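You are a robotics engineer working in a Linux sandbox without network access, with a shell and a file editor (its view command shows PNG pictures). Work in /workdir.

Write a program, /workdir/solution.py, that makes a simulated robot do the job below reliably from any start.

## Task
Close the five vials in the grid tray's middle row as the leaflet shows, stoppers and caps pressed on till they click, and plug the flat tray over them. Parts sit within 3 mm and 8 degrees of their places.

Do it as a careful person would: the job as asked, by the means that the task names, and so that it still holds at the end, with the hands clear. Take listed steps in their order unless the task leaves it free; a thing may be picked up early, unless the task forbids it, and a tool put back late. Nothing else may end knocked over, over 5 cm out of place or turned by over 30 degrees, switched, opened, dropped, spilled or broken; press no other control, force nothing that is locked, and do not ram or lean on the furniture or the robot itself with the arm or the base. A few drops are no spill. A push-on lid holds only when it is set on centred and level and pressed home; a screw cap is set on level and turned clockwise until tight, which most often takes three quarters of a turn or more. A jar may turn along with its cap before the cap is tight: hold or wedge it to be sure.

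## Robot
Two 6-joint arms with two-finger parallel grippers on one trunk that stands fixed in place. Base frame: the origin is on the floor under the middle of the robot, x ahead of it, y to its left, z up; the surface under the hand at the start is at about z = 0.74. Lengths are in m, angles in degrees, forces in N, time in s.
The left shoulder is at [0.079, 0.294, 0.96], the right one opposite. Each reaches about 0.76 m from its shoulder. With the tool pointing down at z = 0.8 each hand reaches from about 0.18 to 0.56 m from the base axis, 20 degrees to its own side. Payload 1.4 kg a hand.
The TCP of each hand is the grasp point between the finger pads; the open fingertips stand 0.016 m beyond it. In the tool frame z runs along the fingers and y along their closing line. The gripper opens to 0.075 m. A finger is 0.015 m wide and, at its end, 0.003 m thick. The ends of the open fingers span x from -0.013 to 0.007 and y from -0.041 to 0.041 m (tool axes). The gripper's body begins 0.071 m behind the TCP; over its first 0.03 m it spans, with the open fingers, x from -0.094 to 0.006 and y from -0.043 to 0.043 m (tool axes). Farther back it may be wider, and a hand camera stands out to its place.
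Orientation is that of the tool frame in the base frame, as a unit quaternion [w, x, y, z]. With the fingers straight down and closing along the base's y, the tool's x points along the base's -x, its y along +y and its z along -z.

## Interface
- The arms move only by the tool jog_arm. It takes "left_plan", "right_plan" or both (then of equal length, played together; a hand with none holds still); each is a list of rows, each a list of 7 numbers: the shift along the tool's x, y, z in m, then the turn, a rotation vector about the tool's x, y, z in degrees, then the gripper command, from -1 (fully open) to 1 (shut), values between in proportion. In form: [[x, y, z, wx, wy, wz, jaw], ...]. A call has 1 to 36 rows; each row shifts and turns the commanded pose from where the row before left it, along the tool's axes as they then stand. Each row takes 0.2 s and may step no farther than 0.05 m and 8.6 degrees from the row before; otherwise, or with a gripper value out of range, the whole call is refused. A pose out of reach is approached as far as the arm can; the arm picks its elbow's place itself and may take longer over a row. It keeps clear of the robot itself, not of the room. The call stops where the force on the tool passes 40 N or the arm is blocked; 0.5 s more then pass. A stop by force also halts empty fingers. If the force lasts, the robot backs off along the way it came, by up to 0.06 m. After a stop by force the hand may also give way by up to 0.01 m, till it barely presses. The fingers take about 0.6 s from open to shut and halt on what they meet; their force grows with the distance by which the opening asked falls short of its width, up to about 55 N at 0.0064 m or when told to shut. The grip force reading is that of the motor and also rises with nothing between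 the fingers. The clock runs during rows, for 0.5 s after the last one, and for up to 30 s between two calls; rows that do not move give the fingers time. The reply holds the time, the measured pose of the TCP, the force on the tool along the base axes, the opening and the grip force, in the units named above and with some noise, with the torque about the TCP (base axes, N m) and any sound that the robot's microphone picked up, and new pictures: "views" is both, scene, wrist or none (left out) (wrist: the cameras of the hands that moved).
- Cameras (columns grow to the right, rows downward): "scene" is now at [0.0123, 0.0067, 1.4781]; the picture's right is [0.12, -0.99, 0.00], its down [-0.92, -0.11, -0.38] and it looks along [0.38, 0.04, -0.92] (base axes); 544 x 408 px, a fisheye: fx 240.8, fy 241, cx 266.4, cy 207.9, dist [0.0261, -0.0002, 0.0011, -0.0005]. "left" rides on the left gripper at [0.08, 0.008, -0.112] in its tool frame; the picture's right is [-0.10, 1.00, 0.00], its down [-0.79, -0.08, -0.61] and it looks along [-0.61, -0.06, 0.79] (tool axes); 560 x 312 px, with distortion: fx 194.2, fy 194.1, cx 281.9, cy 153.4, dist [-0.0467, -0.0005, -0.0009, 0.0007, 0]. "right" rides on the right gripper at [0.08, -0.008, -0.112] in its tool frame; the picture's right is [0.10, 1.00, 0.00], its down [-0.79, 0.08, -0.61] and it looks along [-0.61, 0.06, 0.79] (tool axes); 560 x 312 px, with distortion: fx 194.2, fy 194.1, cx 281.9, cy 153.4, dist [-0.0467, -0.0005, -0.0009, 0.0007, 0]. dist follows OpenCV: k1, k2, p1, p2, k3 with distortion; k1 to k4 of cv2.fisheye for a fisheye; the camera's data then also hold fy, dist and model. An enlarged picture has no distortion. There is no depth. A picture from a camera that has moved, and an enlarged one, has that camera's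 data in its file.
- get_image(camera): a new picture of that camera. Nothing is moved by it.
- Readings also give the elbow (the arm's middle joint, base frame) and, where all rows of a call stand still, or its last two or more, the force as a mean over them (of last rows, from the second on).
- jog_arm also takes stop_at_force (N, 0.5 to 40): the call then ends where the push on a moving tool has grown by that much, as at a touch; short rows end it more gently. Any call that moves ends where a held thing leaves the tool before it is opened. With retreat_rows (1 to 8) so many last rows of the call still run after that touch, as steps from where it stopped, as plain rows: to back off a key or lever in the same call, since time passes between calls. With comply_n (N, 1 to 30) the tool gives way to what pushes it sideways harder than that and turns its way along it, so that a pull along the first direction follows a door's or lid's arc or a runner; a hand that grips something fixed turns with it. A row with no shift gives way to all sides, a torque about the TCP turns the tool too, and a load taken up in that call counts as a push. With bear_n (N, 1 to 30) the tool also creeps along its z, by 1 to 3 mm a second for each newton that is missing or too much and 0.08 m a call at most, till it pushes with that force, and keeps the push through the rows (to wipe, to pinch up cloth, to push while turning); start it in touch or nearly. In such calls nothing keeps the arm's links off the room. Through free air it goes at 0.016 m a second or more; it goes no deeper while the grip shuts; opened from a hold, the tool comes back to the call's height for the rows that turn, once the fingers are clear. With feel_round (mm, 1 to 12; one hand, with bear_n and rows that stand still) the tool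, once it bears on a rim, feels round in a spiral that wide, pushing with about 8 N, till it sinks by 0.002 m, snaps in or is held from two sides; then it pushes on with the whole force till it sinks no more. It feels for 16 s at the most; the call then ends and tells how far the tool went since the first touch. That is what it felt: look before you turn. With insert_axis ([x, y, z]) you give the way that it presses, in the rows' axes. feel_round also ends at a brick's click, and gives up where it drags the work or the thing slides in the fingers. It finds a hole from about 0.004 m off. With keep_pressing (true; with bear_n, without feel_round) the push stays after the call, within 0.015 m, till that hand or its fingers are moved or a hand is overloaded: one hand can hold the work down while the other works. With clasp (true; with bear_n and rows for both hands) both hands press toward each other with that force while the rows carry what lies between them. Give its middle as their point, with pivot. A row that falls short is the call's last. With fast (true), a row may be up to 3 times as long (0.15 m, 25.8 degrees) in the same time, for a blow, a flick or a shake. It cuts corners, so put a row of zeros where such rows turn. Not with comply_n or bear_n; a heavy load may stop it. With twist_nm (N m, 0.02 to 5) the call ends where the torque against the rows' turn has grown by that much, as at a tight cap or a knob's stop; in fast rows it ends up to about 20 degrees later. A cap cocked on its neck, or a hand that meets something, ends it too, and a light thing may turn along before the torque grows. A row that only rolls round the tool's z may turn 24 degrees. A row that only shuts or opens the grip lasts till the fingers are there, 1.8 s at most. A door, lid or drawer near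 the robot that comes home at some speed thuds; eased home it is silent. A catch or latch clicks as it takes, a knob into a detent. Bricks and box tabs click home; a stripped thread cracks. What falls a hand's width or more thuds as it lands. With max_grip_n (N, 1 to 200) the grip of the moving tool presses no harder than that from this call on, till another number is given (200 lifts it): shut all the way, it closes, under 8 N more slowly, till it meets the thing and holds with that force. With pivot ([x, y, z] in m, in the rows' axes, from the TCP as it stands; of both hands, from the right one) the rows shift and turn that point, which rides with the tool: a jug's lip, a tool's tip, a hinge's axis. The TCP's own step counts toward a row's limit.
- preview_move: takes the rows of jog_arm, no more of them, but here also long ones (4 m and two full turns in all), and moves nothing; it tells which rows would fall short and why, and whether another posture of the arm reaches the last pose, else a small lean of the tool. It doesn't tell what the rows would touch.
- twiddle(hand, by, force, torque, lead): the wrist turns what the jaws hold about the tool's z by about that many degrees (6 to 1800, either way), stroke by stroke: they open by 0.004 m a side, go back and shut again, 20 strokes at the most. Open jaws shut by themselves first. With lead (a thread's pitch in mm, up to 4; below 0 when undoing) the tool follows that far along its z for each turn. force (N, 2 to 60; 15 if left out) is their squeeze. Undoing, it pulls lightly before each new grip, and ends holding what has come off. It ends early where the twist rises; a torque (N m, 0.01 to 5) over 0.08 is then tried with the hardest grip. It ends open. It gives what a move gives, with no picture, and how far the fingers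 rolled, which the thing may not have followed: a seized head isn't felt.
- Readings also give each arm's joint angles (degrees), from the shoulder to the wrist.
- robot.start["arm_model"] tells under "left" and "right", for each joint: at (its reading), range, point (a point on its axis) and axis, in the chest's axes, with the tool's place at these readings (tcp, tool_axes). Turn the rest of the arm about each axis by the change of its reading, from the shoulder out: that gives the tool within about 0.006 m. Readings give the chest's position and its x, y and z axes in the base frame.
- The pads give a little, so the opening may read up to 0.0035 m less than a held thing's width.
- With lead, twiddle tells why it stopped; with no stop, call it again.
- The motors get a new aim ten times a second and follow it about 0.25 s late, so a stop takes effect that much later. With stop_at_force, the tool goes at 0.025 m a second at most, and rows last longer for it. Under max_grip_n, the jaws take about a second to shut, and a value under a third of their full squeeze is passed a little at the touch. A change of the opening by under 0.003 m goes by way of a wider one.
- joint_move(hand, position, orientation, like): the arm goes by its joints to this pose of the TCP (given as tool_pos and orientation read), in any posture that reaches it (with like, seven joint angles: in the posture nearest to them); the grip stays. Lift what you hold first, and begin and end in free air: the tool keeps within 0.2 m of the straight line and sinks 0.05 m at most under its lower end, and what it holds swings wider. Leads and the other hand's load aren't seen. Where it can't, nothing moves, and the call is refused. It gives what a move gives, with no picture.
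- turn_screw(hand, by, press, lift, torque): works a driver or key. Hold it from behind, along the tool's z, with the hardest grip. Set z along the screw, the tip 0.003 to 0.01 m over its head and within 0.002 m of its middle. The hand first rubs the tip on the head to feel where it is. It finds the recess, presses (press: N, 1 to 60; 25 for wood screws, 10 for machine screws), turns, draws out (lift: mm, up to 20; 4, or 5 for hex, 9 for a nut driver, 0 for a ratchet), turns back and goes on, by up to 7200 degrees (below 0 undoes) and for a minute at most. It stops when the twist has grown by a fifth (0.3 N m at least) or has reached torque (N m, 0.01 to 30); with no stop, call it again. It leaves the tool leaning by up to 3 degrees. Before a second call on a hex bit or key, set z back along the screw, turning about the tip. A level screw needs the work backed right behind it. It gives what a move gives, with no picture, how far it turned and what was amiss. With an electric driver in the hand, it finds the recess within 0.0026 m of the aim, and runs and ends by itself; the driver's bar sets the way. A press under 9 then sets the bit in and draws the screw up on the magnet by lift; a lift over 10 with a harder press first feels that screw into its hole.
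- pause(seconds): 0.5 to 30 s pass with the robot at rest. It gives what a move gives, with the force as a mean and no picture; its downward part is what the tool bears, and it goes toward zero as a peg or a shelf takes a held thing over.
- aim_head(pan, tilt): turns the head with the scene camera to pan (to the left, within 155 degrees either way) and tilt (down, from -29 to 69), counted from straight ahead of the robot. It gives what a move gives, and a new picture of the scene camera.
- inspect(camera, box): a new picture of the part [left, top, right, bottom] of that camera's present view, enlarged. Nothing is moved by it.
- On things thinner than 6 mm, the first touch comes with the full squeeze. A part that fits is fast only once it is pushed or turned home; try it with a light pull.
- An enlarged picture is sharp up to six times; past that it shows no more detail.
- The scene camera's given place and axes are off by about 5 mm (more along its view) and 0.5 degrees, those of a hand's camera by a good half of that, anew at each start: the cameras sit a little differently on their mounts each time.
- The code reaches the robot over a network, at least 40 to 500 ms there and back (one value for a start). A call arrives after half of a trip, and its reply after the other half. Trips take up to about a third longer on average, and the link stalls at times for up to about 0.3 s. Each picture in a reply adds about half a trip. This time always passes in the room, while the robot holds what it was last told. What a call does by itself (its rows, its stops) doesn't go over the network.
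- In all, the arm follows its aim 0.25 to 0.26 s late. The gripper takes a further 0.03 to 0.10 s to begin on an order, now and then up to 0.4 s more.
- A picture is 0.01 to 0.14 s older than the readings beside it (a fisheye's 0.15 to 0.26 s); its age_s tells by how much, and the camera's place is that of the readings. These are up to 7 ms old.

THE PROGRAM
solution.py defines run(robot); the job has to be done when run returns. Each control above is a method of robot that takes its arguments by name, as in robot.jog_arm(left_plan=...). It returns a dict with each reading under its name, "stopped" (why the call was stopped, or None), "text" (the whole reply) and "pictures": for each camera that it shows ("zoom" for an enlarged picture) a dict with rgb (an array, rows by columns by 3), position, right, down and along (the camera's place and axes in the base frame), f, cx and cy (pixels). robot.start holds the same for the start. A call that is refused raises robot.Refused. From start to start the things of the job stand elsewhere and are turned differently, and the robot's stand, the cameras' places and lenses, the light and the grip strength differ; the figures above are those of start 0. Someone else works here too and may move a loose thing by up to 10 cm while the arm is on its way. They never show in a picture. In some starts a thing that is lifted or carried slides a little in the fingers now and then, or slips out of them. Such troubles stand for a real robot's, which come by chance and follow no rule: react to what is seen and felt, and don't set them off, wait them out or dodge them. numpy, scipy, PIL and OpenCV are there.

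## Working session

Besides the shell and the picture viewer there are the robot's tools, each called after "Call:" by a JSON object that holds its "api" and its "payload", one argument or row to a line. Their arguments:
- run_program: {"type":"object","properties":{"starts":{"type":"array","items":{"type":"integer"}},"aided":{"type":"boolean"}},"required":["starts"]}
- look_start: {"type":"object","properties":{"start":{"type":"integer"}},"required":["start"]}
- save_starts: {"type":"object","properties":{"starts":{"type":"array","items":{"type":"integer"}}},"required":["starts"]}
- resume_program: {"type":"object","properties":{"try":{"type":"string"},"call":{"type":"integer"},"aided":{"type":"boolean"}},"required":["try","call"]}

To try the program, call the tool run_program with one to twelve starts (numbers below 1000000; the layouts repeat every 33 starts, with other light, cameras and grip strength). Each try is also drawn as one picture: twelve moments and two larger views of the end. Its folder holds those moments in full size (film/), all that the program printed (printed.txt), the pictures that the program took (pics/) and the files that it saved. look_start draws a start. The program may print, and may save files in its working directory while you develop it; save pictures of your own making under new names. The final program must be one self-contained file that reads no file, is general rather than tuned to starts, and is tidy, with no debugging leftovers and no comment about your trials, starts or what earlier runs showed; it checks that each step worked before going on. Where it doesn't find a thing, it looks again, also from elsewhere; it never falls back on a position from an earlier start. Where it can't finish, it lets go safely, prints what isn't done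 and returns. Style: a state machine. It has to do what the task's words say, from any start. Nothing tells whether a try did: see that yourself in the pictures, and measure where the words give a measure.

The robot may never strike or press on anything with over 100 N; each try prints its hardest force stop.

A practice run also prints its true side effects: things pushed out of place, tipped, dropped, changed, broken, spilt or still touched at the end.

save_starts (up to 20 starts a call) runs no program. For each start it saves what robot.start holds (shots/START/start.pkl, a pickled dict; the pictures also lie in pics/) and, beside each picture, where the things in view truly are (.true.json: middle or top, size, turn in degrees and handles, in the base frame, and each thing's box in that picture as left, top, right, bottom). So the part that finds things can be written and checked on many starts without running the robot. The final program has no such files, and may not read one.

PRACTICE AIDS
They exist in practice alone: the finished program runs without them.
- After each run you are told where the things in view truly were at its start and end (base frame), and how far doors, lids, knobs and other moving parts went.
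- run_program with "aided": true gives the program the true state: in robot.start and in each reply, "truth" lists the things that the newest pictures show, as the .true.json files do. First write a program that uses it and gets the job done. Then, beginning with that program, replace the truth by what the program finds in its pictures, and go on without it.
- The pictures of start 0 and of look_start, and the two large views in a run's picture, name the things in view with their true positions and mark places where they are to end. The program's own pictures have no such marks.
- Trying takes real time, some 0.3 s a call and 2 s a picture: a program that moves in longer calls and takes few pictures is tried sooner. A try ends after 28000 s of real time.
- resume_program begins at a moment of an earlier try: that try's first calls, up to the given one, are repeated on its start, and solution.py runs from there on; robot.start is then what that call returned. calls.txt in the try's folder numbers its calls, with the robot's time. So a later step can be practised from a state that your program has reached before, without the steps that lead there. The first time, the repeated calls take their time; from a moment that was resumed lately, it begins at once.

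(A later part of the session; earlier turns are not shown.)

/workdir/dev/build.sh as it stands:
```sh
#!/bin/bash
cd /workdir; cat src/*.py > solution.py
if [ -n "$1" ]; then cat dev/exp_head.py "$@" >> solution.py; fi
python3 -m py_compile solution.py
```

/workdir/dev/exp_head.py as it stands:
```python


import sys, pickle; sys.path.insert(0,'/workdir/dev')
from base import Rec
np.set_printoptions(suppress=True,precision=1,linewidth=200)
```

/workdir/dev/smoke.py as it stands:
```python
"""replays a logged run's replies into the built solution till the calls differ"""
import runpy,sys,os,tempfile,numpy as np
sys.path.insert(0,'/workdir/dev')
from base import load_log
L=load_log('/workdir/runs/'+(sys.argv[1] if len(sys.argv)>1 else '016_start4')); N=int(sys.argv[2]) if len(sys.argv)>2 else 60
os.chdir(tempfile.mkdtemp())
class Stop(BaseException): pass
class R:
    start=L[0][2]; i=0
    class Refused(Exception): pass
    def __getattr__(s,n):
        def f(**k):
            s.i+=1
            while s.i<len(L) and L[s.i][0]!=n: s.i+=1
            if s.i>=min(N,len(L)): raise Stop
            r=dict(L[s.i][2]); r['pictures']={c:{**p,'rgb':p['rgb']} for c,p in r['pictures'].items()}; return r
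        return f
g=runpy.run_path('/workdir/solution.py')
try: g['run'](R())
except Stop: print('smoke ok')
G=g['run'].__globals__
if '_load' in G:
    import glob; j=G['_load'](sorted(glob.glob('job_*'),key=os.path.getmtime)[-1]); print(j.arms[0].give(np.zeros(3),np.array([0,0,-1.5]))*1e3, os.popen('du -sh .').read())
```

```bash
cd /workdir && export OMP_NUM_THREADS=1 OPENBLAS_NUM_THREADS=1 && dev/build.sh dev/trace.py && python3 dev/smoke.py 024_start6 30 2>&1 | tail -15; nproc; df -h /workdir | tail -1
```

```text
#0 t=0 SURVEY vial [0 0 0 0 0]
   seen [5, 5, 5, 1] tray [590.1  86.7 768. ] 92.9
#9 t=10 CALIBRATE vial [0 0 0 0 0]
   learn 5.3 0.2
   learn 6.1 0.4
   learn 3.5 1.6
   learn 3.5 1.5
   learn 1.9 1.0
   learn 3.0 2.0
   learn 0.8 0.5
#25 t=70 SURVEY vial [0 0 0 0 0]
smoke ok
[-4.7  1.6 -8.1  9.2 29.9 -4.8] 5.6M	.

1
/dev/vda        252G  9.2G   72G  12% /
```

Call:
{"api": "run_program", "payload": {
  "starts": [0,1,2,3,4,5,7,10,13,14,16],
  "aided": true
}}

```text
start 0: the program ran to its end; ended at 1574 s after 1030 calls; force stops 0; side effects: none; picture: runs/029_start0/film.png
truly, at the start (base frame, m): long white grid tray middle [0.512, -0.025, 0.754], turned -92.0 degrees; powder vial middle [0.706, 0.33, 0.764], turned 165.0 degrees; powder vial middle [0.412, 0.044, 0.764], turned -95.0 degrees; powder vial middle [0.386, 0.253, 0.764], turned -173.0 degrees; powder vial middle [0.324, 0.004, 0.764], turned -20.0 degrees; powder vial middle [0.268, 0.114, 0.764], turned -79.0 degrees; flat white cover tray middle [0.611, -0.365, 0.774], turned 180.0 degrees; long grey stopper middle [0.409, -0.005, 0.746], turned -143.0 degrees; blue vial cap middle [0.427, -0.218, 0.747], turned 166.0 degrees; long grey stopper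 middle [0.692, 0.267, 0.746], turned 32.0 degrees; blue vial cap middle [0.444, 0.161, 0.747], turned -4.0 degrees; long grey stopper middle [0.428, 0.284, 0.746], turned 117.0 degrees; blue vial cap middle [0.376, -0.26, 0.747], turned 17.0 degrees; long grey stopper middle [0.553, 0.189, 0.746], turned -125.0 degrees; blue vial cap middle [0.381, -0.072, 0.747], turned -97.0 degrees; long grey stopper middle [0.332, 0.126, 0.746], turned -82.0 degrees
truly, at the end (base frame, m): long white grid tray middle [0.514, -0.025, 0.754], turned -91.0 degrees; powder vial middle [0.515, 0.018, 0.776], turned 163.0 degrees; powder vial middle [0.514, -0.068, 0.776], turned -56.0 degrees; powder vial middle [0.516, 0.062, 0.776], turned 98.0 degrees; powder vial middle [0.514, -0.025, 0.776], turned 12.0 degrees; powder vial middle [0.513, -0.113, 0.776], turned -150.0 degrees; flat white cover tray middle [0.514, -0.025, 0.791], turned 89.0 degrees; blue vial cap middle [0.514, -0.025, 0.8], turned -76.0 degrees; blue vial cap middle [0.515, 0.018, 0.8], turned -4.0 degrees; blue vial cap middle [0.516, 0.062, 0.8], turned -158.0 degrees; blue vial cap middle [0.513, -0.113, 0.8], turned -68.0 degrees; agar dish middle [0.375, -0.545, 0.746], turned 90.0 degrees; agar dish middle [0.375, -0.475, 0.746], turned 90.0 degrees; agar dish middle [0.45, -0.58, 0.746], turned 90.0 degrees; agar dish middle [0.45, -0.51, 0.746], turned 90.0 degrees; agar dish middle [0.45, -0.44, 0.746], turned 90.0 degrees
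                                                                                                                                                                                                                                                                                                                                                                                                                                                                                                                                                                                                                                                                                                                                                                                                                                                                                                                                                                                                                                                                                                                                                                                                                                                                                                                                                                                                                                                                                                                                                                                                                                                                                                                                                                                                                                                                                                                                                                                                                                                                                                                                                                                                                                                                                                                                                                                           
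END; [3 3 3 3 3]; True; {'pick': 18, 'insert': 17, 'press': 5, 'set_down': 1, 'hand_over': 1}; #566 pick: ('the left arm cannot reach that far'); #587 carry: ('there is no free way for the left arm')

start 1: the program ran to its end; ended at 1560 s after 1147 calls; force stops 0; side effects: none; picture: runs/029_start1/film.png
truly, at the start (base frame, m): long white grid tray middle [0.569, -0.024, 0.754], turned -90.0 degrees; powder vial middle [0.621, 0.235, 0.764], turned -11.0 degrees; powder vial middle [0.395, 0.147, 0.764], turned -109.0 degrees; powder vial middle [0.654, 0.302, 0.764], turned 175.0 degrees; powder vial middle [0.421, -0.058, 0.764], turned 81.0 degrees; powder vial middle [0.438, 0.307, 0.764], turned 167.0 degrees; flat white cover tray middle [0.637, -0.34, 0.767], turned -166.0 degrees; long grey stopper middle [0.458, 0.005, 0.746], turned 61.0 degrees; blue vial cap middle [0.45, -0.128, 0.747], turned 97.0 degrees; long grey stopper middle [0.47, 0.182, 0.746], turned -37.0 degrees; blue vial cap middle [0.707, -0.219, 0.747], turned 100.0 degrees; long grey stopper middle [0.369, 0.013, 0.746], turned 157.0 degrees; blue vial cap middle [0.443, 0.056, 0.747], turned -70.0 degrees; long grey stopper middle [0.475, -0.065, 0.746], turned -121.0 degrees; blue vial cap middle [0.439, -0.176, 0.747], turned -164.0 degrees; long grey stopper middle [0.577, 0.166, 0.746], turned -154.0 degrees
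truly, at the end (base frame, m): long white grid tray middle [0.57, -0.024, 0.754], turned -90.0 degrees; flat white cover tray middle [0.637, -0.34, 0.767], turned -166.0 degrees; blue vial cap middle [0.57, 0.02, 0.8], turned 77.0 degrees; blue vial cap middle [0.707, -0.219, 0.747], turned 100.0 degrees; blue vial cap middle [0.571, -0.067, 0.8], turned -19.0 degrees; blue vial cap middle [0.571, -0.111, 0.8], turned -173.0 degrees; blue vial cap middle [0.57, 0.064, 0.8], turned 95.0 degrees; agar dish middle [0.425, -0.545, 0.746], turned 90.0 degrees; agar dish middle [0.425, -0.475, 0.746], turned 90.0 degrees; agar dish middle [0.5, -0.58, 0.746], turned 90.0 degrees; agar dish middle [0.5, -0.51, 0.746], turned 90.0 degrees; agar dish middle [0.5, -0.44, 0.746], turned 90.0 degrees
                                                                                                                                                                                                                                                                                                                                                                                                                                                                                                                                                                                                                                                                                                                                                                                                                                                                                                                                                                                                                                                                                                                                                                                                                                                                                                                                                                                                                                                                                                                                                                                                                                                            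                                                                                                                                                                                                                                                                                                                                                                                                                                          
END; [3 3 2 3 3]; False; {'pick': 23, 'insert': 21, 'press': 5, 'search': 1}; #1003 pick: ('the cap is not where it was seen'); #1016 pick: ('the cap is not where it was seen'); #1029 pick: ('the cap is not where it was seen'); #1042 pick: ('the cap is not where it was seen'); #1085 pick: ('the cap is not where it was seen'); #1098 pick: ('the cap is not where it was seen'); #1111 pick: ('the cap is not where it was seen'); #1124 pick: ('the cap is not where it was seen')

start 2: the program ran to its end; ended at 1481 s after 1038 calls; force stops 0; side effects: none; picture: runs/029_start2/film.png
truly, at the start (base frame, m): long white grid tray middle [0.618, 0.019, 0.754], turned 90.0 degrees; powder vial middle [0.518, 0.204, 0.764], turned -33.0 degrees; powder vial middle [0.493, 0.085, 0.764], turned -110.0 degrees; powder vial middle [0.498, -0.019, 0.764], turned -65.0 degrees; powder vial middle [0.442, 0.208, 0.764], turned -113.0 degrees; powder vial middle [0.452, 0.132, 0.764], turned 18.0 degrees; flat white cover tray middle [0.64, -0.275, 0.779], turned 0.0 degrees; long grey stopper middle [0.435, 0.296, 0.746], turned -118.0 degrees; blue vial cap middle [0.518, 0.15, 0.747], turned -21.0 degrees; long grey stopper middle [0.367, 0.097, 0.746], turned -47.0 degrees; blue vial cap middle [0.668, -0.359, 0.747], turned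 -131.0 degrees; long grey stopper middle [0.395, 0.205, 0.746], turned -175.0 degrees; blue vial cap middle [0.492, -0.085, 0.747], turned 2.0 degrees; long grey stopper middle [0.571, 0.203, 0.746], turned -89.0 degrees; blue vial cap middle [0.464, -0.307, 0.747], turned -141.0 degrees; long grey stopper middle [0.432, 0.056, 0.746], turned 134.0 degrees
truly, at the end (base frame, m): long white grid tray middle [0.622, 0.017, 0.754], turned 90.0 degrees; powder vial middle [0.623, 0.017, 0.776], turned -3.0 degrees; powder vial middle [0.622, -0.07, 0.776], turned -67.0 degrees; powder vial middle [0.623, 0.061, 0.776], turned -54.0 degrees; powder vial middle [0.623, 0.105, 0.776], turned 174.0 degrees; powder vial middle [0.623, -0.026, 0.776], turned -35.0 degrees; flat white cover tray middle [0.622, 0.017, 0.791], turned 90.0 degrees; blue vial cap middle [0.623, 0.105, 0.8], turned -91.0 degrees; blue vial cap middle [0.622, -0.07, 0.8], turned -101.0 degrees; blue vial cap middle [0.623, 0.061, 0.8], turned -28.0 degrees; blue vial cap middle [0.623, -0.026, 0.8], turned -131.0 degrees; blue vial cap middle [0.623, 0.017, 0.8], turned -125.0 degrees; agar dish middle [0.475, -0.545, 0.746], turned 90.0 degrees; agar dish middle [0.475, -0.475, 0.746], turned 90.0 degrees
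                                                                                                                                                                                                                                                                                                                                                                                                                                                                                                                                                                                                                                                                                                                                                                                                                                                                                                                                                                                                                                                                                                                                                                                                                                                                                                                                                                                                                                                                                                                                                                                                                                                                                                                                                                                                                                                                                                                                                                                                                                                                                                                                                                                                                                                                                                                                                                                                                                                                                                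                    
END; [3 3 3 3 3]; True; {'pick': 16, 'insert': 20, 'press': 5, 'hand_over': 1}

start 3: the program ran to its end; ended at 1678 s after 1083 calls; force stops 0; side effects: none; picture: runs/029_start3/film.png
truly, at the start (base frame, m): long white grid tray middle [0.596, 0.073, 0.754], turned -89.0 degrees; powder vial middle [0.459, 0.278, 0.764], turned 170.0 degrees; powder vial middle [0.382, 0.282, 0.764], turned 166.0 degrees; powder vial middle [0.357, 0.362, 0.764], turned -101.0 degrees; powder vial middle [0.395, 0.219, 0.764], turned -22.0 degrees; powder vial middle [0.416, 0.164, 0.764], turned -98.0 degrees; flat white cover tray middle [0.655, -0.204, 0.779], turned -130.0 degrees; long grey stopper middle [0.511, 0.354, 0.746], turned -132.0 degrees; blue vial cap middle [0.372, -0.166, 0.747], turned 119.0 degrees; long grey stopper middle [0.655, 0.264, 0.746], turned 69.0 degrees; blue vial cap middle [0.419, -0.079, 0.747], turned -61.0 degrees; long grey stopper middle [0.458, 0.03, 0.746], turned -51.0 degrees; blue vial cap middle [0.387, 0.099, 0.747], turned -133.0 degrees; long grey stopper middle [0.502, 0.205, 0.746], turned -3.0 degrees; blue vial cap middle [0.36, -0.035, 0.747], turned -59.0 degrees; long grey stopper middle [0.541, 0.277, 0.746], turned 154.0 degrees
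truly, at the end (base frame, m): long white grid tray middle [0.597, 0.073, 0.754], turned -88.0 degrees; powder vial middle [0.596, 0.161, 0.776], turned 51.0 degrees; powder vial middle [0.598, 0.072, 0.776], turned 95.0 degrees; powder vial middle [0.599, 0.028, 0.776], turned 129.0 degrees; powder vial middle [0.597, 0.116, 0.776], turned 47.0 degrees; powder vial middle [0.6, -0.015, 0.776], turned -119.0 degrees; flat white cover tray middle [0.598, 0.073, 0.791], turned 92.0 degrees; blue vial cap middle [0.599, 0.028, 0.8], turned 111.0 degrees; blue vial cap middle [0.598, 0.072, 0.8], turned -59.0 degrees; blue vial cap middle [0.6, -0.015, 0.8], turned -102.0 degrees; blue vial cap middle [0.597, 0.116, 0.8], turned -126.0 degrees; blue vial cap middle [0.596, 0.161, 0.8], turned 144.0 degrees; agar dish middle [0.425, -0.445, 0.746], turned 90.0 degrees; agar dish middle [0.425, -0.375, 0.746], turned 90.0 degrees; agar dish middle [0.5, -0.48, 0.746], turned 90.0 degrees; agar dish middle [0.5, -0.41, 0.746], turned 90.0 degrees
                                                                                                                                                                                                                                                                                                                                                                                                                                                                                                                                                                                                                                                                                                                                                                                                                                                                                                                                                                                                                                                                                                                                                                                                                                                                                                                                                                                            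                                                                                                                                                                                                                                                                                                                                                                                                                                                                                                                                                                                                                                                                                                                                                                                                                                                                                                                                                                                                         
END; [3 3 3 3 3]; True; {'pick': 18, 'insert': 18, 'press': 5, 'hand_over': 2, 'set_down': 1}; #121 pick: ('the vial is not where it was seen'); #962 carry: ('the grid tray has been moved')

start 4: the program ran to its end; ended at 1247 s after 957 calls; force stops 0; side effects: none; picture: runs/029_start4/film.png
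truly, at the start (base frame, m): long white grid tray middle [0.531, 0.056, 0.754], turned 94.0 degrees; powder vial middle [0.418, 0.342, 0.764], turned -56.0 degrees; powder vial middle [0.297, 0.387, 0.764], turned -107.0 degrees; powder vial middle [0.379, 0.258, 0.764], turned -41.0 degrees; powder vial middle [0.561, 0.39, 0.764], turned 99.0 degrees; powder vial middle [0.321, 0.254, 0.764], turned 176.0 degrees; flat white cover tray middle [0.52, -0.264, 0.774], turned -2.0 degrees; long grey stopper middle [0.464, 0.247, 0.746], turned -80.0 degrees; blue vial cap middle [0.392, -0.022, 0.747], turned 38.0 degrees; long grey stopper middle [0.421, 0.124, 0.746], turned 166.0 degrees; blue vial cap middle [0.329, 0.128, 0.747], turned 20.0 degrees; long grey stopper middle [0.426, 0.26, 0.746], turned -5.0 degrees; blue vial cap middle [0.311, -0.014, 0.747], turned -36.0 degrees; long grey stopper middle [0.428, -0.069, 0.746], turned 173.0 degrees; blue vial cap middle [0.343, 0.061, 0.747], turned -57.0 degrees; long grey stopper middle [0.535, 0.332, 0.746], turned 172.0 degrees
truly, at the end (base frame, m): long white grid tray middle [0.532, 0.056, 0.754], turned 94.0 degrees; powder vial middle [0.532, 0.055, 0.776], turned -66.0 degrees; powder vial middle [0.526, 0.143, 0.776], turned -103.0 degrees; powder vial middle [0.529, 0.099, 0.776], turned -30.0 degrees; powder vial middle [0.535, 0.011, 0.776], turned 82.0 degrees; powder vial middle [0.538, -0.032, 0.776], turned -173.0 degrees; flat white cover tray middle [0.532, 0.056, 0.791], turned 94.0 degrees; blue vial cap middle [0.535, 0.011, 0.8], turned 51.0 degrees; long grey stopper middle [0.538, -0.032, 0.798], turned -141.0 degrees; blue vial cap middle [0.529, 0.099, 0.8], turned 7.0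 degrees; blue vial cap middle [0.532, 0.055, 0.8], turned 97.0 degrees; agar dish middle [0.375, -0.445, 0.746], turned 90.0 degrees; agar dish middle [0.375, -0.375, 0.746], turned 90.0 degrees; agar dish middle [0.45, -0.48, 0.746], turned 90.0 degrees; agar dish middle [0.45, -0.41, 0.746], turned 90.0 degrees; sampler base middle [0.513, -0.64, 0.756], turned -90.0 degrees
                                                                                                                                                                                                                                                                                                                                                                                                                                                                                                                                                                                                                                                                                                                                                                                                                                                                                                                                                                                                                                                                                                                                                                                                                                                                                                                                                                                                                                                                                                                                                                                                                                                                                                                                                                                                                                                                                                                                                                                                                                                                                                   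                                                                                                                                                                                                                                                                                                                                                                                                                                 
END; [3 3 3 3 3]; True; {'pick': 16, 'insert': 16, 'press': 5}

start 5: the program ran to its end; ended at 2892 s after 2421 calls; force stops 0; side effects: none; picture: runs/029_start5/film.png
truly, at the start (base frame, m): long white grid tray middle [0.478, 0.063, 0.754], turned -91.0 degrees; powder vial middle [0.293, 0.208, 0.764], turned -134.0 degrees; powder vial middle [0.252, 0.338, 0.764], turned -179.0 degrees; powder vial middle [0.285, 0.05, 0.764], turned -20.0 degrees; powder vial middle [0.357, 0.131, 0.764], turned -52.0 degrees; powder vial middle [0.363, 0.071, 0.764], turned -102.0 degrees; flat white cover tray middle [0.49, -0.225, 0.779], turned 0.0 degrees; long grey stopper middle [0.466, 0.233, 0.746], turned -77.0 degrees; blue vial cap middle [0.3, -0.1, 0.747], turned 117.0 degrees; long grey stopper middle [0.512, 0.263, 0.746], turned -75.0 degrees; blue vial cap middle [0.244, -0.289, 0.747], turned 95.0 degrees; long grey stopper middle [0.242, 0.223, 0.746], turned 114.0 degrees; blue vial cap middle [0.252, 0.121, 0.747], turned 128.0 degrees; long grey stopper middle [0.428, 0.231, 0.746], turned -179.0 degrees; blue vial cap middle [0.281, -0.003, 0.747], turned -154.0 degrees; long grey stopper middle [0.359, 0.317, 0.746], turned -73.0 degrees
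truly, at the end (base frame, m): long white grid tray middle [0.485, 0.068, 0.754], turned -91.0 degrees; powder vial middle [0.486, 0.112, 0.776], turned -92.0 degrees; powder vial middle [0.487, 0.155, 0.776], turned 89.0 degrees; powder vial middle [0.269, -0.108, 0.771], turned 160.0 degrees; powder vial middle [0.485, 0.024, 0.776], turned -81.0 degrees; flat white cover tray middle [0.49, -0.225, 0.779], turned 0.0 degrees; blue vial cap middle [0.486, 0.112, 0.8], turned 129.0 degrees; blue vial cap middle [0.487, 0.155, 0.8], turned 74.0 degrees; blue vial cap middle [0.483, -0.021, 0.8], turned 106.0 degrees; blue vial cap middle [0.485, 0.024, 0.8], turned 151.0 degrees; agar dish middle [0.325, -0.495, 0.746], turned 90.0 degrees; agar dish middle [0.325, -0.425, 0.746], turned 90.0 degrees; agar dish middle [0.4, -0.53, 0.746], turned 90.0 degrees; agar dish middle [0.4, -0.46, 0.746], turned 90.0 degrees; agar dish middle [0.4, -0.39, 0.746], turned 90.0 degrees; sampler base middle [0.463, -0.69, 0.756], turned -90.0 degrees
                                                                                                                                                                                                                                                                                                                                                                                                                                                                                                                                                                                                                                                                                                                                                                                                                                                                                                                                                                                                                                                                                                                                                                                                                                                                                                                                                                                               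                                                                                                                                                                                                                                                                                                                                                                                                                                                                                                                                                                                                                                                                                                                
END; [3 3 2 3 3]; False; {'pick': 22, 'insert': 54, 'press': 5, 'set_down': 7, 'search': 5}; #1015 align: ('the cap does not go home'); #1340 align: ('the cap does not go home'); #1568 align: ('the cap has turned in the fingers'); #1776 align: ('the cap does not go home'); #1951 align: ('the cap has turned in the fingers'); #2208 align: ('the cap does not go home'); #2237 pick: ('the cap is not where it was seen'); #2284 search: ("the hands' cameras find no cap")

start 7: the program ran to its end; ended at 1261 s after 954 calls; force stops 0; side effects: none; picture: runs/029_start7/film.png
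truly, at the start (base frame, m): long white grid tray middle [0.534, 0.081, 0.754], turned -93.0 degrees; powder vial middle [0.405, -0.026, 0.764], turned -21.0 degrees; powder vial middle [0.334, 0.331, 0.764], turned 2.0 degrees; powder vial middle [0.352, 0.193, 0.764], turned -71.0 degrees; powder vial middle [0.366, 0.259, 0.764], turned -57.0 degrees; powder vial middle [0.43, 0.2, 0.764], turned -47.0 degrees; flat white cover tray middle [0.55, -0.261, 0.774], turned -178.0 degrees; long grey stopper middle [0.298, 0.236, 0.746], turned -125.0 degrees; blue vial cap middle [0.311, -0.037, 0.747], turned -39.0 degrees; long grey stopper middle [0.372, 0.374, 0.746], turned 9.0 degrees; blue vial cap middle [0.279, 0.039, 0.747], turned 114.0 degrees; long grey stopper middle [0.442, 0.3, 0.746], turned -108.0 degrees; blue vial cap middle [0.303, -0.134, 0.747], turned 72.0 degrees; long grey stopper middle [0.29, 0.323, 0.746], turned -158.0 degrees; blue vial cap middle [0.295, 0.171, 0.747], turned 139.0 degrees; long grey stopper middle [0.585, 0.36, 0.746], turned -132.0 degrees
truly, at the end (base frame, m): long white grid tray middle [0.534, 0.081, 0.754], turned -93.0 degrees; powder vial middle [0.537, 0.124, 0.776], turned 34.0 degrees; powder vial middle [0.535, 0.081, 0.776], turned 18.0 degrees; powder vial middle [0.53, -0.007, 0.776], turned -63.0 degrees; powder vial middle [0.54, 0.168, 0.776], turned 161.0 degrees; powder vial middle [0.533, 0.036, 0.776], turned -111.0 degrees; flat white cover tray middle [0.534, 0.081, 0.791], turned -93.0 degrees; blue vial cap middle [0.533, 0.036, 0.8], turned -11.0 degrees; blue vial cap middle [0.537, 0.124, 0.8], turned 151.0 degrees; blue vial cap middle [0.53, -0.007, 0.8], turned 145.0 degrees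; blue vial cap middle [0.535, 0.081, 0.8], turned 169.0 degrees; agar dish middle [0.375, -0.445, 0.746], turned 90.0 degrees; agar dish middle [0.375, -0.375, 0.746], turned 90.0 degrees; agar dish middle [0.45, -0.48, 0.746], turned 90.0 degrees; agar dish middle [0.45, -0.41, 0.746], turned 90.0 degrees; sampler base middle [0.513, -0.64, 0.756], turned -90.0 degrees
                                                                                                                                                                                                                                                                                                                                                                                                                                                                                                                                                                                                                                                                                                                                                                                                                                                                                                                                                                                                                                                                                                                                                                                                                                                                                                                                                                                                                                                                                                                                                                                                                                                                                                                                                                                                                                                                                                                                                                                                                                                                                                          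                                                                                                                                                                                                                                                                                                                                                                                                                          
END; [3 3 3 3 3]; True; {'pick': 16, 'insert': 16, 'press': 6}

start 10: the program ran to its end; ended at 1342 s after 994 calls; force stops 0; side effects: none; picture: runs/029_start10/film.png
truly, at the start (base frame, m): long white grid tray middle [0.64, -0.067, 0.754], turned -86.0 degrees; powder vial middle [0.654, 0.267, 0.764], turned 101.0 degrees; powder vial middle [0.663, 0.141, 0.764], turned 0.0 degrees; powder vial middle [0.437, -0.034, 0.764], turned 47.0 degrees; powder vial middle [0.413, 0.172, 0.764], turned 160.0 degrees; powder vial middle [0.456, -0.121, 0.764], turned -117.0 degrees; flat white cover tray middle [0.562, -0.35, 0.78], turned -14.0 degrees; long grey stopper middle [0.559, 0.211, 0.746], turned -129.0 degrees; blue vial cap middle [0.487, -0.218, 0.747], turned 77.0 degrees; long grey stopper middle [0.443, 0.049, 0.746], turned -146.0 degrees; blue vial cap middle [0.422, -0.457, 0.747], turned 67.0 degrees; long grey stopper middle [0.53, -0.175, 0.746], turned 90.0 degrees; blue vial cap middle [0.567, -0.248, 0.747], turned 72.0 degrees; long grey stopper middle [0.471, 0.14, 0.746], turned 165.0 degrees; blue vial cap middle [0.526, 0.011, 0.747], turned -84.0 degrees; long grey stopper middle [0.514, 0.054, 0.746], turned -158.0 degrees
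truly, at the end (base frame, m): long white grid tray middle [0.664, -0.067, 0.754], turned -78.0 degrees; powder vial middle [0.646, 0.019, 0.776], turned 90.0 degrees; powder vial middle [0.655, -0.024, 0.776], turned 23.0 degrees; powder vial middle [0.665, -0.067, 0.776], turned 74.0 degrees; powder vial middle [0.674, -0.11, 0.776], turned 121.0 degrees; powder vial middle [0.683, -0.153, 0.776], turned -75.0 degrees; flat white cover tray middle [0.664, -0.067, 0.791], turned 102.0 degrees; blue vial cap middle [0.674, -0.11, 0.8], turned 119.0 degrees; blue vial cap middle [0.683, -0.153, 0.8], turned 90.0 degrees; blue vial cap middle [0.655, -0.024, 0.8], turned 123.0 degrees; blue vial cap middle [0.646, 0.019, 0.8], turned -92.0 degrees; blue vial cap middle [0.665, -0.067, 0.8], turned -88.0 degrees; agar dish middle [0.475, -0.525, 0.746], turned 90.0 degrees; agar dish middle [0.475, -0.595, 0.746], turned 90.0 degrees
                                                                                                                                                                                                                                                                                                                                                                                                                                                                                                                                                                                                                                                                                                                                                                                                                                                                                                                                                                                                                                                                                                                                                                                                                                                                                                                                                                                                                                                                                                           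                                                                                                                                                                                                                                                                                                                                                                                                                                                                                                                                                                                                                                                                                                                                                                                                                                                                                                                                            
END; [3 3 3 3 3]; True; {'pick': 17, 'insert': 16, 'press': 5, 'hand_over': 1, 'set_down': 1}; #919 align: ('the grid tray has been moved')

start 13: the program ran to its end; ended at 1159 s after 934 calls; force stops 0; side effects: none; picture: runs/029_start13/film.png
truly, at the start (base frame, m): long white grid tray middle [0.547, 0.131, 0.754], turned -90.0 degrees; powder vial middle [0.454, 0.418, 0.764], turned -80.0 degrees; powder vial middle [0.354, 0.39, 0.764], turned -160.0 degrees; powder vial middle [0.56, 0.409, 0.764], turned -169.0 degrees; powder vial middle [0.607, 0.307, 0.764], turned 149.0 degrees; powder vial middle [0.501, 0.316, 0.764], turned 66.0 degrees; flat white cover tray middle [0.632, -0.095, 0.779], turned 170.0 degrees; long grey stopper middle [0.379, 0.217, 0.746], turned -59.0 degrees; blue vial cap middle [0.404, 0.278,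 0.747], turned -24.0 degrees; long grey stopper middle [0.413, 0.115, 0.746], turned 39.0 degrees; blue vial cap middle [0.345, -0.036, 0.747], turned -158.0 degrees; long grey stopper middle [0.352, 0.33, 0.746], turned -95.0 degrees; blue vial cap middle [0.374, -0.104, 0.747], turned 154.0 degrees; long grey stopper middle [0.357, 0.093, 0.746], turned 102.0 degrees; blue vial cap middle [0.336, 0.266, 0.747], turned -116.0 degrees; long grey stopper middle [0.455, 0.154, 0.746], turned -11.0 degrees
truly, at the end (base frame, m): long white grid tray middle [0.547, 0.131, 0.754], turned -90.0 degrees; powder vial middle [0.548, 0.13, 0.776], turned -170.0 degrees; powder vial middle [0.547, 0.174, 0.776], turned -162.0 degrees; powder vial middle [0.548, 0.043, 0.776], turned 146.0 degrees; powder vial middle [0.548, 0.086, 0.776], turned 96.0 degrees; powder vial middle [0.547, 0.218, 0.776], turned 97.0 degrees; flat white cover tray middle [0.547, 0.13, 0.791], turned 90.0 degrees; blue vial cap middle [0.548, 0.043, 0.8], turned -115.0 degrees; agar dish middle [0.425, -0.395, 0.746], turned 90.0 degrees; agar dish middle [0.425, -0.325, 0.746], turned 90.0 degrees; agar dish middle [0.5, -0.43, 0.746], turned 90.0 degrees
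                                                                                                                                                                                                                                                                                                                                                                                                                                                                                                                                                                                                                                                                                                                                                                                                                                                                                                                                                                                                                                                                                                                                                                                                                                                                                                                                                                                                                                                                                                                                                                                                                                                                                                                                                                                                                                                                                                                                                                                                                                                                                                                                                                                                                                                                                                                                                                                                                                                                                                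                                    
END; [3 3 3 3 3]; True; {'pick': 16, 'insert': 17, 'press': 4}

start 14: the program ran to its end; ended at 1480 s after 1026 calls; force stops 0; side effects: none; picture: runs/029_start14/film.png
truly, at the start (base frame, m): long white grid tray middle [0.593, -0.019, 0.754], turned -90.0 degrees; powder vial middle [0.43, 0.316, 0.764], turned 0.0 degrees; powder vial middle [0.583, 0.166, 0.764], turned 123.0 degrees; powder vial middle [0.342, 0.111, 0.764], turned 12.0 degrees; powder vial middle [0.436, 0.258, 0.764], turned 170.0 degrees; powder vial middle [0.373, -0.036, 0.764], turned 126.0 degrees; flat white cover tray middle [0.499, -0.271, 0.779], turned 5.0 degrees; long grey stopper middle [0.401, 0.098, 0.746], turned -106.0 degrees; blue vial cap middle [0.446, -0.008, 0.747], turned 145.0 degrees; long grey stopper middle [0.468, -0.154, 0.746], turned 4.0 degrees; blue vial cap middle [0.322, 0.04, 0.747], turned 51.0 degrees; long grey stopper middle [0.497, 0.036, 0.746], turned 49.0 degrees; blue vial cap middle [0.613, -0.366, 0.747], turned -129.0 degrees; long grey stopper middle [0.529, 0.234, 0.746], turned 127.0 degrees; blue vial cap middle [0.662, -0.192, 0.747], turned -11.0 degrees; long grey stopper middle [0.436, -0.079, 0.746], turned 4.0 degrees
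truly, at the end (base frame, m): long white grid tray middle [0.594, -0.02, 0.754], turned -90.0 degrees; powder vial middle [0.595, -0.019, 0.776], turned 33.0 degrees; powder vial middle [0.594, 0.024, 0.776], turned 157.0 degrees; powder vial middle [0.595, -0.063, 0.776], turned -85.0 degrees; powder vial middle [0.594, 0.068, 0.776], turned 92.0 degrees; powder vial middle [0.595, -0.108, 0.776], turned 46.0 degrees; flat white cover tray middle [0.594, -0.019, 0.791], turned 90.0 degrees; blue vial cap middle [0.594, 0.024, 0.8], turned 147.0 degrees; blue vial cap middle [0.595, -0.019, 0.8], turned -69.0 degrees; blue vial cap middle [0.595, -0.063, 0.8], turned 88.0 degrees; blue vial cap middle [0.594, 0.068, 0.8], turned 62.0 degrees; agar dish middle [0.425, -0.545, 0.746], turned 90.0 degrees; agar dish middle [0.425, -0.475, 0.746], turned 90.0 degrees; agar dish middle [0.5, -0.58, 0.746], turned 90.0 degrees; agar dish middle [0.5, -0.51, 0.746], turned 90.0 degrees; agar dish middle [0.5, -0.44, 0.746], turned 90.0 degrees
                                                                                                                                                                                                                                                                                                                                                                                                                                                                                                                                                                                                                                                                                                                                                                                                                                                                                                                                                                                                                                                                                                                                                                                                                                                                                                                                                                                              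                                                                                                                                                                                                                                                                                                                                                                                                                                                                                                                                                                                                                                                                                                                                                                                                                                                                                                                                                                                                                           
END; [3 3 3 3 3]; True; {'pick': 18, 'insert': 18, 'press': 5}; #220 pick: ('the vial is not where it was seen'); #973 pick: ('the fingers have not closed on the cover')

start 16: the program ran to its end; ended at 1351 s after 1038 calls; force stops 0; side effects: none; picture: runs/029_start16/film.png
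truly, at the start (base frame, m): long white grid tray middle [0.638, 0.008, 0.754], turned -84.0 degrees; powder vial middle [0.527, 0.244, 0.764], turned 41.0 degrees; powder vial middle [0.475, 0.182, 0.764], turned 165.0 degrees; powder vial middle [0.638, 0.183, 0.764], turned 146.0 degrees; powder vial middle [0.489, -0.03, 0.764], turned -87.0 degrees; powder vial middle [0.404, 0.225, 0.764], turned 26.0 degrees; flat white cover tray middle [0.685, -0.206, 0.767], turned 170.0 degrees; long grey stopper middle [0.465, 0.279, 0.746], turned -119.0 degrees; blue vial cap middle [0.527, 0.017, 0.747], turned 87.0 degrees; blue vial cap middle [0.417, -0.27, 0.747], turned 109.0 degrees; blue vial cap middle [0.394, -0.083, 0.747], turned -169.0 degrees; long grey stopper middle [0.435, -0.041, 0.746], turned 93.0 degrees; blue vial cap middle [0.473, 0.12, 0.747], turned -156.0 degrees; long grey stopper middle [0.429, -0.135, 0.746], turned -88.0 degrees; blue vial cap middle [0.387, 0.117, 0.747], turned 160.0 degrees
truly, at the end (base frame, m): long white grid tray middle [0.647, 0.009, 0.754], turned -84.0 degrees; powder vial middle [0.647, 0.009, 0.776], turned 55.0 degrees; powder vial middle [0.637, 0.096, 0.776], turned -139.0 degrees; powder vial middle [0.642, 0.052, 0.776], turned -160.0 degrees; powder vial middle [0.656, -0.079, 0.776], turned -131.0 degrees; powder vial middle [0.652, -0.035, 0.776], turned -28.0 degrees; flat white cover tray middle [0.647, 0.009, 0.791], turned 96.0 degrees; blue vial cap middle [0.642, 0.052, 0.8], turned 44.0 degrees; blue vial cap middle [0.656, -0.079, 0.8], turned 87.0 degrees; blue vial cap middle [0.647, 0.009, 0.8], turned 166.0 degrees; blue vial cap middle [0.637, 0.096, 0.8], turned 140.0 degrees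; blue vial cap middle [0.652, -0.035, 0.8], turned 137.0 degrees; agar dish middle [0.475, -0.545, 0.746], turned 90.0 degrees; agar dish middle [0.475, -0.475, 0.746], turned 90.0 degrees
                                                                                                                                                                                                                                                                                                                                                                                                                                                                                                                                                                                                                                                                                                                                                                                                                                                                                                                                                                                                                                                                                                                                                                                                                                                                                                                                                                                                                                                                                                                                                                                                                                                                                                                                                                                                                                                                                                                                                                                                                                                                                                                                                                                                                                                                                                  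                                             
END; [3 3 3 3 3]; True; {'pick': 18, 'insert': 18, 'press': 5, 'set_down': 2}; #983 set_down: ('the cover has slipped out of the fingers'); #984 recover: ('the right arm stopped short (stopped in row 1 (right hand): the held thing left the too
```

```bash
cd /workdir && grep -n "" runs/029_start5/printed.txt | awk -F: '$1>=1' | grep -n "stopper\|STOPPER" | head -0; awk '/PICK stopper/{f=1} f' runs/029_start5/printed.txt | cut -c1-260 | grep -n "plan\|PRESS\|CHECK\|lower\|seated" | head -60
```

```text
13:    lower (-0.3 0.2 13.2|2) (-0.9 0.0 11.2|1) (-0.3 0.4 8.7|1) (0.7 -0.4 8.0|2) (0.8 -1.0 6.1|3) (0.7 -0.3 4.0|3) (1.1 -0.0 3.5|6) turn 0.4 w 17.8
16:#357 t=504 PRESS stopper [1 1 1 1 1]
18:    lower (-0.0 -0.7 10.7|3) (-0.1 -0.3 8.2|2) (-0.3 0.0 5.8|3) (-1.0 0.1 4.0|4) (-0.3 0.3 3.0|4) (0.0 0.3 2.3|5 snap) turn 0.3 w 3.1
19:#370 t=517 CHECK stopper [1 1 1 1 1]
21:    #373 seated [ 0.1  1.  -0.3] [-0.5  0.1  0. ] tilt 0.3 0.97 75
25:   plan left seat 3 cost 0.1 part [516.2 261.2 740. ] tilt 0 slant 25 [-5.2  0.  23.3] [ -7.  42.   8.  20.  17. -48.] [-21.  42.  -5.  43. -24.  66.]
38:    lower (1.4 0.2 13.7|2) (0.8 0.4 11.8|3) (1.0 0.2 9.8|3) (-0.3 -0.6 7.4|3) (-0.4 -0.5 4.9|4) (0.4 -0.4 2.9|2) (0.5 -0.3 2.3|5) (1.2 -0.6 1.1|8) turn 0.5 w 17.7
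41:#418 t=575 PRESS stopper [2 1 1 1 1]
43:    lower (-0.4 0.4 8.7|2) (-0.7 0.3 7.7|2) (-0.2 0.5 6.5|2) (-0.8 -0.6 3.7|2) (-0.4 -0.5 1.3|2) (-0.3 -0.5 0.8|5 snap) turn 0.2 w 5.4
44:#433 t=589 CHECK stopper [2 1 1 1 1]
46:    #436 seated [-0.3 -1.3 -0.5] [ 0.1  0.4 -0. ] tilt 0.4 0.97 75
50:   plan left seat 4 cost 0.3 part [361.2 317.3 740. ] tilt 0 slant 25 [-5.2  0.  23.3] [ 12.  24.  39.  25. -26.  88.] [-15.  38.   2.  38. -24.  61.]
63:    lower (-0.2 -1.5 13.5|-1) (-0.2 -1.5 13.1|1) (-0.3 -0.6 11.8|1) (0.7 0.6 10.3|2) (-0.3 0.0 8.7|2) (0.2 0.1 6.6|1) (0.2 -0.0 5.2|2) (-0.2 0.1 2.9|3) (0.5 1.0 1.8|5) turn 0.1 w 17.9
66:#481 t=643 PRESS stopper [2 1 1 2 1]
68:    lower (0.8 0.4 8.7|2) (-0.2 0.7 6.4|2) (-0.6 -0.5 4.7|2) (0.2 -0.5 2.7|2) (-0.6 0.0 0.9|4 snap) turn 0.3 w 5.4
69:#494 t=656 CHECK stopper [2 1 1 2 1]
71:    #497 seated [-0.2 -0.6 -0.4] [ 0.5  0.1 -0. ] tilt 0.3 0.97 75
75:   plan left seat 1 cost 0.6 part [469.6 231.3 740. ] tilt 0 slant 25 [-5.2  0.  23.3] [-9. 33. 27.  3. -1. -2.] [-31.  49. -18.  44. -23.  55.]
88:    lower (0.4 -1.0 11.3|1) (0.4 0.1 10.9|2) (1.2 0.3 9.4|2) (0.3 0.5 7.4|3) (0.3 0.3 6.0|2) (0.3 0.3 3.8|2) (-0.2 0.4 3.2|4) (2.1 -0.1 2.3|9) turn 0.7 w 17.6
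91:#537 t=708 PRESS stopper [2 1 1 2 2]
93:    lower (-0.6 -0.6 8.4|2) (0.5 -0.1 6.7|2) (-0.4 0.0 5.1|2) (-0.7 0.4 2.5|0) (0.4 0.1 1.6|4) (0.5 0.7 0.8|7) P(0.1 0.6 0.2|9 snap) turn 0.3 w 3.5
94:#552 t=722 CHECK stopper [2 1 1 2 2]
96:    #555 seated [ 0.  -0.6 -0.5] [0.6 0.2 0. ] tilt 0.2 0.99 76
100:   plan left seat 2 cost 0.2 part [430.5 229.6 740. ] tilt 0 slant 25 [-5.2  0.  23.3] [ -5.  33.  24.  24. -25.  70.] [-26.  45. -11.  43. -24.  60.]
113:    lower (1.2 0.4 12.9|0) (0.6 -0.1 12.0|2) (-0.1 -0.2 10.6|2) (-0.3 -0.7 7.8|3) (0.2 0.2 6.6|2) (0.0 0.1 4.7|3) (-0.2 0.3 2.8|3) (0.3 0.1 2.1|6) turn 0.3 w 17.4
116:#600 t=778 PRESS stopper [2 2 1 2 2]
118:    lower (-0.5 -0.6 8.1|0) (0.0 -0.4 7.9|1) (0.1 -1.4 6.1|3) (-0.0 -1.0 3.6|1) (-0.2 -0.6 2.3|2) (-0.1 -0.4 1.4|2) (-0.1 0.1 0.5|4 snap) turn 0.2 w 5.4
119:#618 t=795 CHECK stopper [2 2 1 2 2]
121:    #621 seated [ 0.5 -0.9 -0.4] [0.4 0.4 0. ] tilt 0.3 0.97 75
125:   plan right seat 0 cost 0.1 part [252.4 120.5 740. ] tilt 0 slant 25 [-4.9  0.  20.7] [ 64.  45.   4.  21.  18. -42.] [ 31.  47. -14.  41.  21. -54.]
138:    lower (-0.8 -0.4 12.8|-1) (-0.8 -0.8 12.0|0) (-0.1 -0.4 10.1|1) (-0.3 -0.3 8.8|1) (0.3 -0.4 7.3|3) (0.4 -1.2 6.2|1) (0.3 -0.3 1.6|-1) (0.6 -0.7 2.0|1) (-0.2 0.8 0.0|3) (-0.5 0.5 -0.9|3) (-0.1 0.6 -1.7|6) turn 0.6 w 24.1
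141:    lower P(-0.3 0.9 -1.8|9 snap) turn 0.2 w 24.1
142:#671 t=861 CHECK cap [2 2 2 2 2]
144:    #674 seated [ 0.2 -0.7 -0.2] [-0.3  0.   0. ] tilt 0.1 1.0 150
148:   plan left seat 3 cost 0.1 part [ 297.8 -104.4  740. ] tilt 0 slant 25 [-4.9  0.  20.7] [-57.  44.   5.  20. -18.  37.] [-21.  42.  -5.  43. -24.  66.]
161:    lower (0.2 1.2 15.4|3) (-0.0 0.4 13.5|1) (-0.4 -0.9 11.1|2) (-0.1 -0.7 9.8|1) (0.2 0.1 8.1|3) (-0.4 0.3 5.6|2) (-0.0 0.8 3.9|2) (0.4 0.7 2.3|2) (-0.1 -0.4 -0.3|4) (0.1 -0.3 -0.8|6) (-0.1 0.3 -1.6|9) turn 0.4 w 24.2
164:    lower P(-0.3 0.5 -1.7|9 snap) turn 0.1 w 24.2
165:#722 t=924 CHECK cap [3 2 2 2 2]
167:    #725 seated [ 0.3 -0.1 -0. ] [ 0.3  0.2 -0. ] tilt 0.2 1.0 151
171:   plan left seat 1 cost 0.1 part [339.6   8.8 740. ] tilt 0 slant 25 [-4.9  0.  20.7] [-51.  36.  21.  19.  21. -62.] [-31.  49. -18.  44. -23.  55.]
184:    lower (-0.2 0.9 14.2|2) (0.7 1.1 13.1|2) (0.5 -1.0 10.8|1) (0.3 -0.6 8.7|1) (0.7 -0.0 8.2|3) (-0.1 0.7 6.3|2) (0.7 0.5 4.2|3) (-0.2 -0.4 1.3|2) (-0.5 -0.1 0.0|2) (1.0 -0.0 -0.9|7) turn 0.2 w 24.2
187:    lower P(-0.0 0.5 -1.0|9) P(-0.6 -0.2 -2.0|8 snap) turn 0.2 w 24.2
188:#769 t=983 CHECK cap [3 2 2 3 2]
190:    #772 seated [ 0.3 -0.3 -0.2] [ 0.   0.1 -0. ] tilt 0.6 0.95 143
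194:   plan left seat 2 cost 0.1 part [279.8  -6.  740. ] tilt 0 slant 25 [-4.9  0.  20.7] [-50.  33.  25.  21. -24.  65.] [-26.  45. -11.  43. -24.  60.]
207:    lower (-0.5 -0.2 14.3|1) (-0.2 -0.5 11.5|0) (0.0 0.9 10.0|3) (-0.9 -0.1 7.5|1) (-0.6 -0.5 6.0|3) (-0.2 0.1 4.6|2) (-0.3 0.5 1.0|1) (0.3 0.8 0.0|3) (0.5 0.5 -0.4|5) (0.7 0.9 -1.3|9) turn 0.5 w 24.8
210:    lower P(0.1 0.2 -0.9|9) P(-0.4 -0.3 -1.5|15) P(0.2 -0.2 -2.3|15) P(0.4 -0.5 -3.1|21) turn 0.3 w 24.8
217:    lower (1.2 0.0 15.7|0) (0.6 -0.1 14.4|1) (-0.2 -0.2 12.6|2) (0.3 -0.4 11.9|2) (-0.6 0.3 9.6|3) (-0.3 0.2 8.0|3) (0.5 -0.1 5.8|2) (-0.1 0.3 4.4|2) (-0.2 0.3 3.1|2) (0.2 -0.1 0.5|2) (-0.4 -0.1 -1.6|2) (-0.0 -0.4 -2.4|5) P(1.3 -1.3 -2.9|10) turn 0.6 w 24.5
220:    lower P(-0.1 0.5 -0.9|12) P(-0.1 0.4 -1.6|14) P(-0.0 -0.1 -2.2|18) turn 0.3 w 24.5
227:    lower (0.8 0.6 16.2|-0) (0.9 0.6 15.6|1) (0.1 -0.5 13.1|0) (0.3 0.3 11.8|1) (0.5 0.3 10.8|1) (0.1 -0.4 9.1|1) (0.3 0.3 7.6|3) (-0.4 -0.4 5.2|2) (-0.3 0.0 3.2|1) (0.3 0.1 1.9|2) (0.6 0.5 -0.1|2) (-0.1 0.3 -2.1|3) (0.4 0.1 -2.6|8) turn 0.7 w 24.5
230:    lower P(0.5 -0.3 -0.9|6) P(0.8 -0.4 -1.5|13) P(0.8 -0.8 -2.4|15) P(0.7 -0.7 -3.1|17) turn 0.7 w 24.2
237:    lower (2.2 -0.4 17.0|0) (0.4 -1.0 15.2|0) (0.4 -1.0 14.1|0) (0.1 -0.5 13.2|1) (0.0 -0.1 12.8|2) (-0.4 -0.2 11.1|4) (-0.3 -0.2 8.3|2) (0.1 -0.3 6.8|2) (-0.0 -0.1 3.7|3) (0.3 -0.2 2.2|2) (-0.4 0.1 0.0|2) (-0.1 0.2 -2.1|4) (0.1 0.1 -2.5|6) P(1.6 -0.8 -3.0|10)
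240:    lower P(-0.6 0.0 -1.2|11) P(-0.2 -0.1 -1.9|17) turn 0.1 w 24.2
247:    lower (1.6 -1.3 15.5|-1) (-0.1 0.2 15.3|-0) (1.1 0.4 14.7|2) (0.4 0.0 12.6|2) (0.6 0.1 11.8|3) (-0.3 -0.4 8.4|2) (0.4 -0.5 7.2|2) (-0.5 -0.4 5.4|2) (-0.6 -0.3 3.4|3) (-0.2 -0.2 0.3|1) (-0.1 -0.5 -0.3|3) (-0.2 -0.2 -2.6|3) (0.5 -0.7 -2.9|6) (0.6 -0.8 -3.4|8
250:    lower P(0.1 -0.2 -0.9|13) P(-0.1 -0.2 -1.6|16) turn 0.6 w 24.2
257:    lower (0.5 -0.4 14.1|-1) (0.4 -0.6 13.8|1) (0.3 -0.6 13.5|2) (0.2 -0.6 12.2|2) (-0.3 0.8 9.4|1) (-0.5 0.7 7.9|2) (0.1 0.6 6.3|3) (-0.2 0.4 3.7|2) (-0.4 0.5 1.8|3) (-0.4 0.3 -0.6|2) (-0.3 0.2 -1.8|3) (-0.3 0.1 -3.1|6) P(0.4 0.0 -3.5|10) turn 0.6 w 24.2
260:    lower P(-0.2 0.2 -1.0|12) P(0.2 0.2 -1.5|17) turn 0.1 w 24.2
267:    lower (0.9 -1.0 13.6|-0) (0.8 -1.0 13.2|1) (0.8 -0.9 12.5|1) (0.8 0.3 11.4|3) (1.1 0.3 9.7|3) (1.2 0.2 7.8|3) (1.2 0.2 5.0|3) (0.8 0.2 3.6|3) (0.4 0.3 2.2|2) (0.6 0.3 0.2|3) (0.3 0.2 -1.6|3) (0.0 0.0 -2.8|5) (0.3 0.1 -3.6|7) P(0.3 -0.0 -3.9|10) turn 1.7 w 
270:    lower P(0.2 -0.0 -0.8|12) P(0.3 0.1 -1.3|15) P(1.5 -0.7 -2.1|19) turn 0.6 w 24.2
277:    lower (1.6 -0.6 17.3|1) (0.8 -0.1 16.2|1) (0.2 0.7 14.6|1) (0.2 1.0 14.0|4) (2.2 0.2 13.1|8) P(1.6 0.1 12.4|8) P(1.6 -0.2 11.9|12) P(1.3 -0.3 10.9|15) turn 1.4 w 24.2
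```

```bash
cd /workdir && awk '/^#9[89][0-9] /{f=1} f' runs/029_start1/printed.txt | cut -c1-220 | head -60
```

```text
#988 t=1130 CHECK cap [3 2 2 3 3]
    #990 tray [0.5 0.8 2.7] [ 0.2 -0.3  0.1] tilt 0.3 0.71 210
    #991 seated [ 0.6 -0.1 -0.2] [-0.2  0.4  0. ] tilt 0.2 0.81 122
#991 t=1132 SURVEY cap [3 3 2 3 3]
   seen [0, 0, 1, 1] tray [565.7 -22.4 768. ] 90.4
#1000 t=1142 CHOOSE cap [3 3 2 3 3]
   plan right seat 2 cost 13.2 part [ 704.  -218.9  740. ] tilt 0 slant 48 [-7.4  0.  19.1] [  3.  80. -55.  25.  21. -18.] [ 21.  55. -17.  16.  29. -28.]
#1000 t=1142 PICK cap [3 3 2 3 3]
    #1003 any [ 2.3  1.5 -0.2] [ 0. -0.  0.] tilt 0.0 0.24 36
pick: the cap is not where it was seen
#1003 t=1162 RECOVER cap [3 3 2 3 3]
#1005 t=1169 SURVEY cap [3 3 2 3 3]
   seen [0, 0, 1, 1] tray [566.3 -23.4 768. ] 90.4
#1013 t=1177 CHOOSE cap [3 3 2 3 3]
   plan right seat 2 cost 13.9 part [ 704.4 -220.4  740. ] tilt 0 slant 48 [-7.4  0.  19.1] [  2.  81. -56.  25.  21. -18.] [ 21.  55. -17.  16.  29. -28.]
#1013 t=1177 PICK cap [3 3 2 3 3]
    #1016 any [-4.7 -5.  21.9] [  70.8  -99.6 -121.6] tilt 90.0 0.04 6
pick: the cap is not where it was seen
#1016 t=1198 RECOVER cap [3 3 2 3 3]
#1018 t=1204 SURVEY cap [3 3 2 3 3]
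   seen [0, 0, 1, 1] tray [566.  -21.1 768. ] 90.3
#1026 t=1212 CHOOSE cap [3 3 2 3 3]
   plan right seat 2 cost 13.6 part [ 703.9 -217.4  740. ] tilt 0 slant 48 [-7.4  0.  19.1] [  3.  80. -55.  25.  21. -18.] [ 21.  55. -17.  16.  29. -28.]
#1026 t=1212 PICK cap [3 3 2 3 3]
    #1029 any [9.1 2.9 7.8] [  69.9 -100.7 -122.4] tilt 89.9 0.23 35
pick: the cap is not where it was seen
#1029 t=1234 RECOVER cap [3 3 2 3 3]
#1031 t=1241 SURVEY cap [3 3 2 3 3]
   seen [0, 0, 1, 1] tray [565.7 -22.5 768. ] 90.3
#1039 t=1248 CHOOSE cap [3 3 2 3 3]
   plan right seat 2 cost 14.2 part [ 703.9 -218.9  740. ] tilt 0 slant 48 [-7.4  0.  19.1] [  3.  80. -55.  25.  21. -18.] [ 21.  55. -17.  16.  29. -28.]
#1039 t=1248 PICK cap [3 3 2 3 3]
    #1042 any [-9.5  7.6  9.7] [73.8 51.5  7.7] tilt 89.9 0.2 49
pick: the cap is not where it was seen
#1042 t=1269 RECOVER cap [3 3 2 3 3]
#1044 t=1275 SURVEY cap [3 3 2 3 3]
   seen [0, 0, 1, 1] tray [566.  -23.5 768. ] 90.4
#1052 t=1283 CHOOSE cap [3 3 2 3 3]
#1052 t=1283 SEARCH cap [3 3 2 3 3]
    #1083 any [ 1.7 -4.  -1.7] [-0.1  0.  -0. ] tilt 0.1 1.0 109
   plan right seat 2 cost 22.3 part [ 700.5 -216.1  740.5] tilt 0 slant 50 [-7.6  0.  18.8] [  1.  82. -58.  27.  30. -27.] [ 21.  54. -13.  11.  30. -27.]
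#1083 t=1364 PICK cap [3 3 2 3 3]
    #1085 any [7.3 5.2 6.4] [0. 0. 0.] tilt 0.1 0.0 0
pick: the cap is not where it was seen
#1085 t=1386 RECOVER cap [3 3 2 3 3]
#1087 t=1392 SURVEY cap [3 3 2 3 3]
   seen [0, 0, 1, 1] tray [566.  -21.1 768. ] 90.3
#1095 t=1400 CHOOSE cap [3 3 2 3 3]
   plan right seat 2 cost 15.8 part [ 704.  -217.4  740. ] tilt 0 slant 48 [-7.4  0.  19.1] [  3.  80. -55.  25.  21. -18.] [ 23.  52. -11.   9.  21. -18.]
#1095 t=1400 PICK cap [3 3 2 3 3]
    #1098 any [-3.6  9.1 11.8] [  69.8 -100.8 -122.5] tilt 89.8 0.24 59
pick: the cap is not where it was seen
#1098 t=1425 RECOVER cap [3 3 2 3 3]
#1100 t=1432 SURVEY cap [3 3 2 3 3]
   seen [0, 0, 1, 1] tray [565.7 -22.5 768. ] 90.4
#1108 t=1439 CHOOSE cap [3 3 2 3 3]
   plan right seat 2 cost 15.8 part [ 704.  -218.9  740. ] tilt 0 slant 48 [-7.4  0.  19.1] [  3.  80. -55.  25.  21. -18.] [ 23.  52. -11.   9.  21. -18.]
#1108 t=1439 PICK cap [3 3 2 3 3]
    #1111 any [ 3.8 16.5  7. ] [  69.7 -101.1 -122.6] tilt 89.9 0.27 66
pick: the cap is not where it was seen
```

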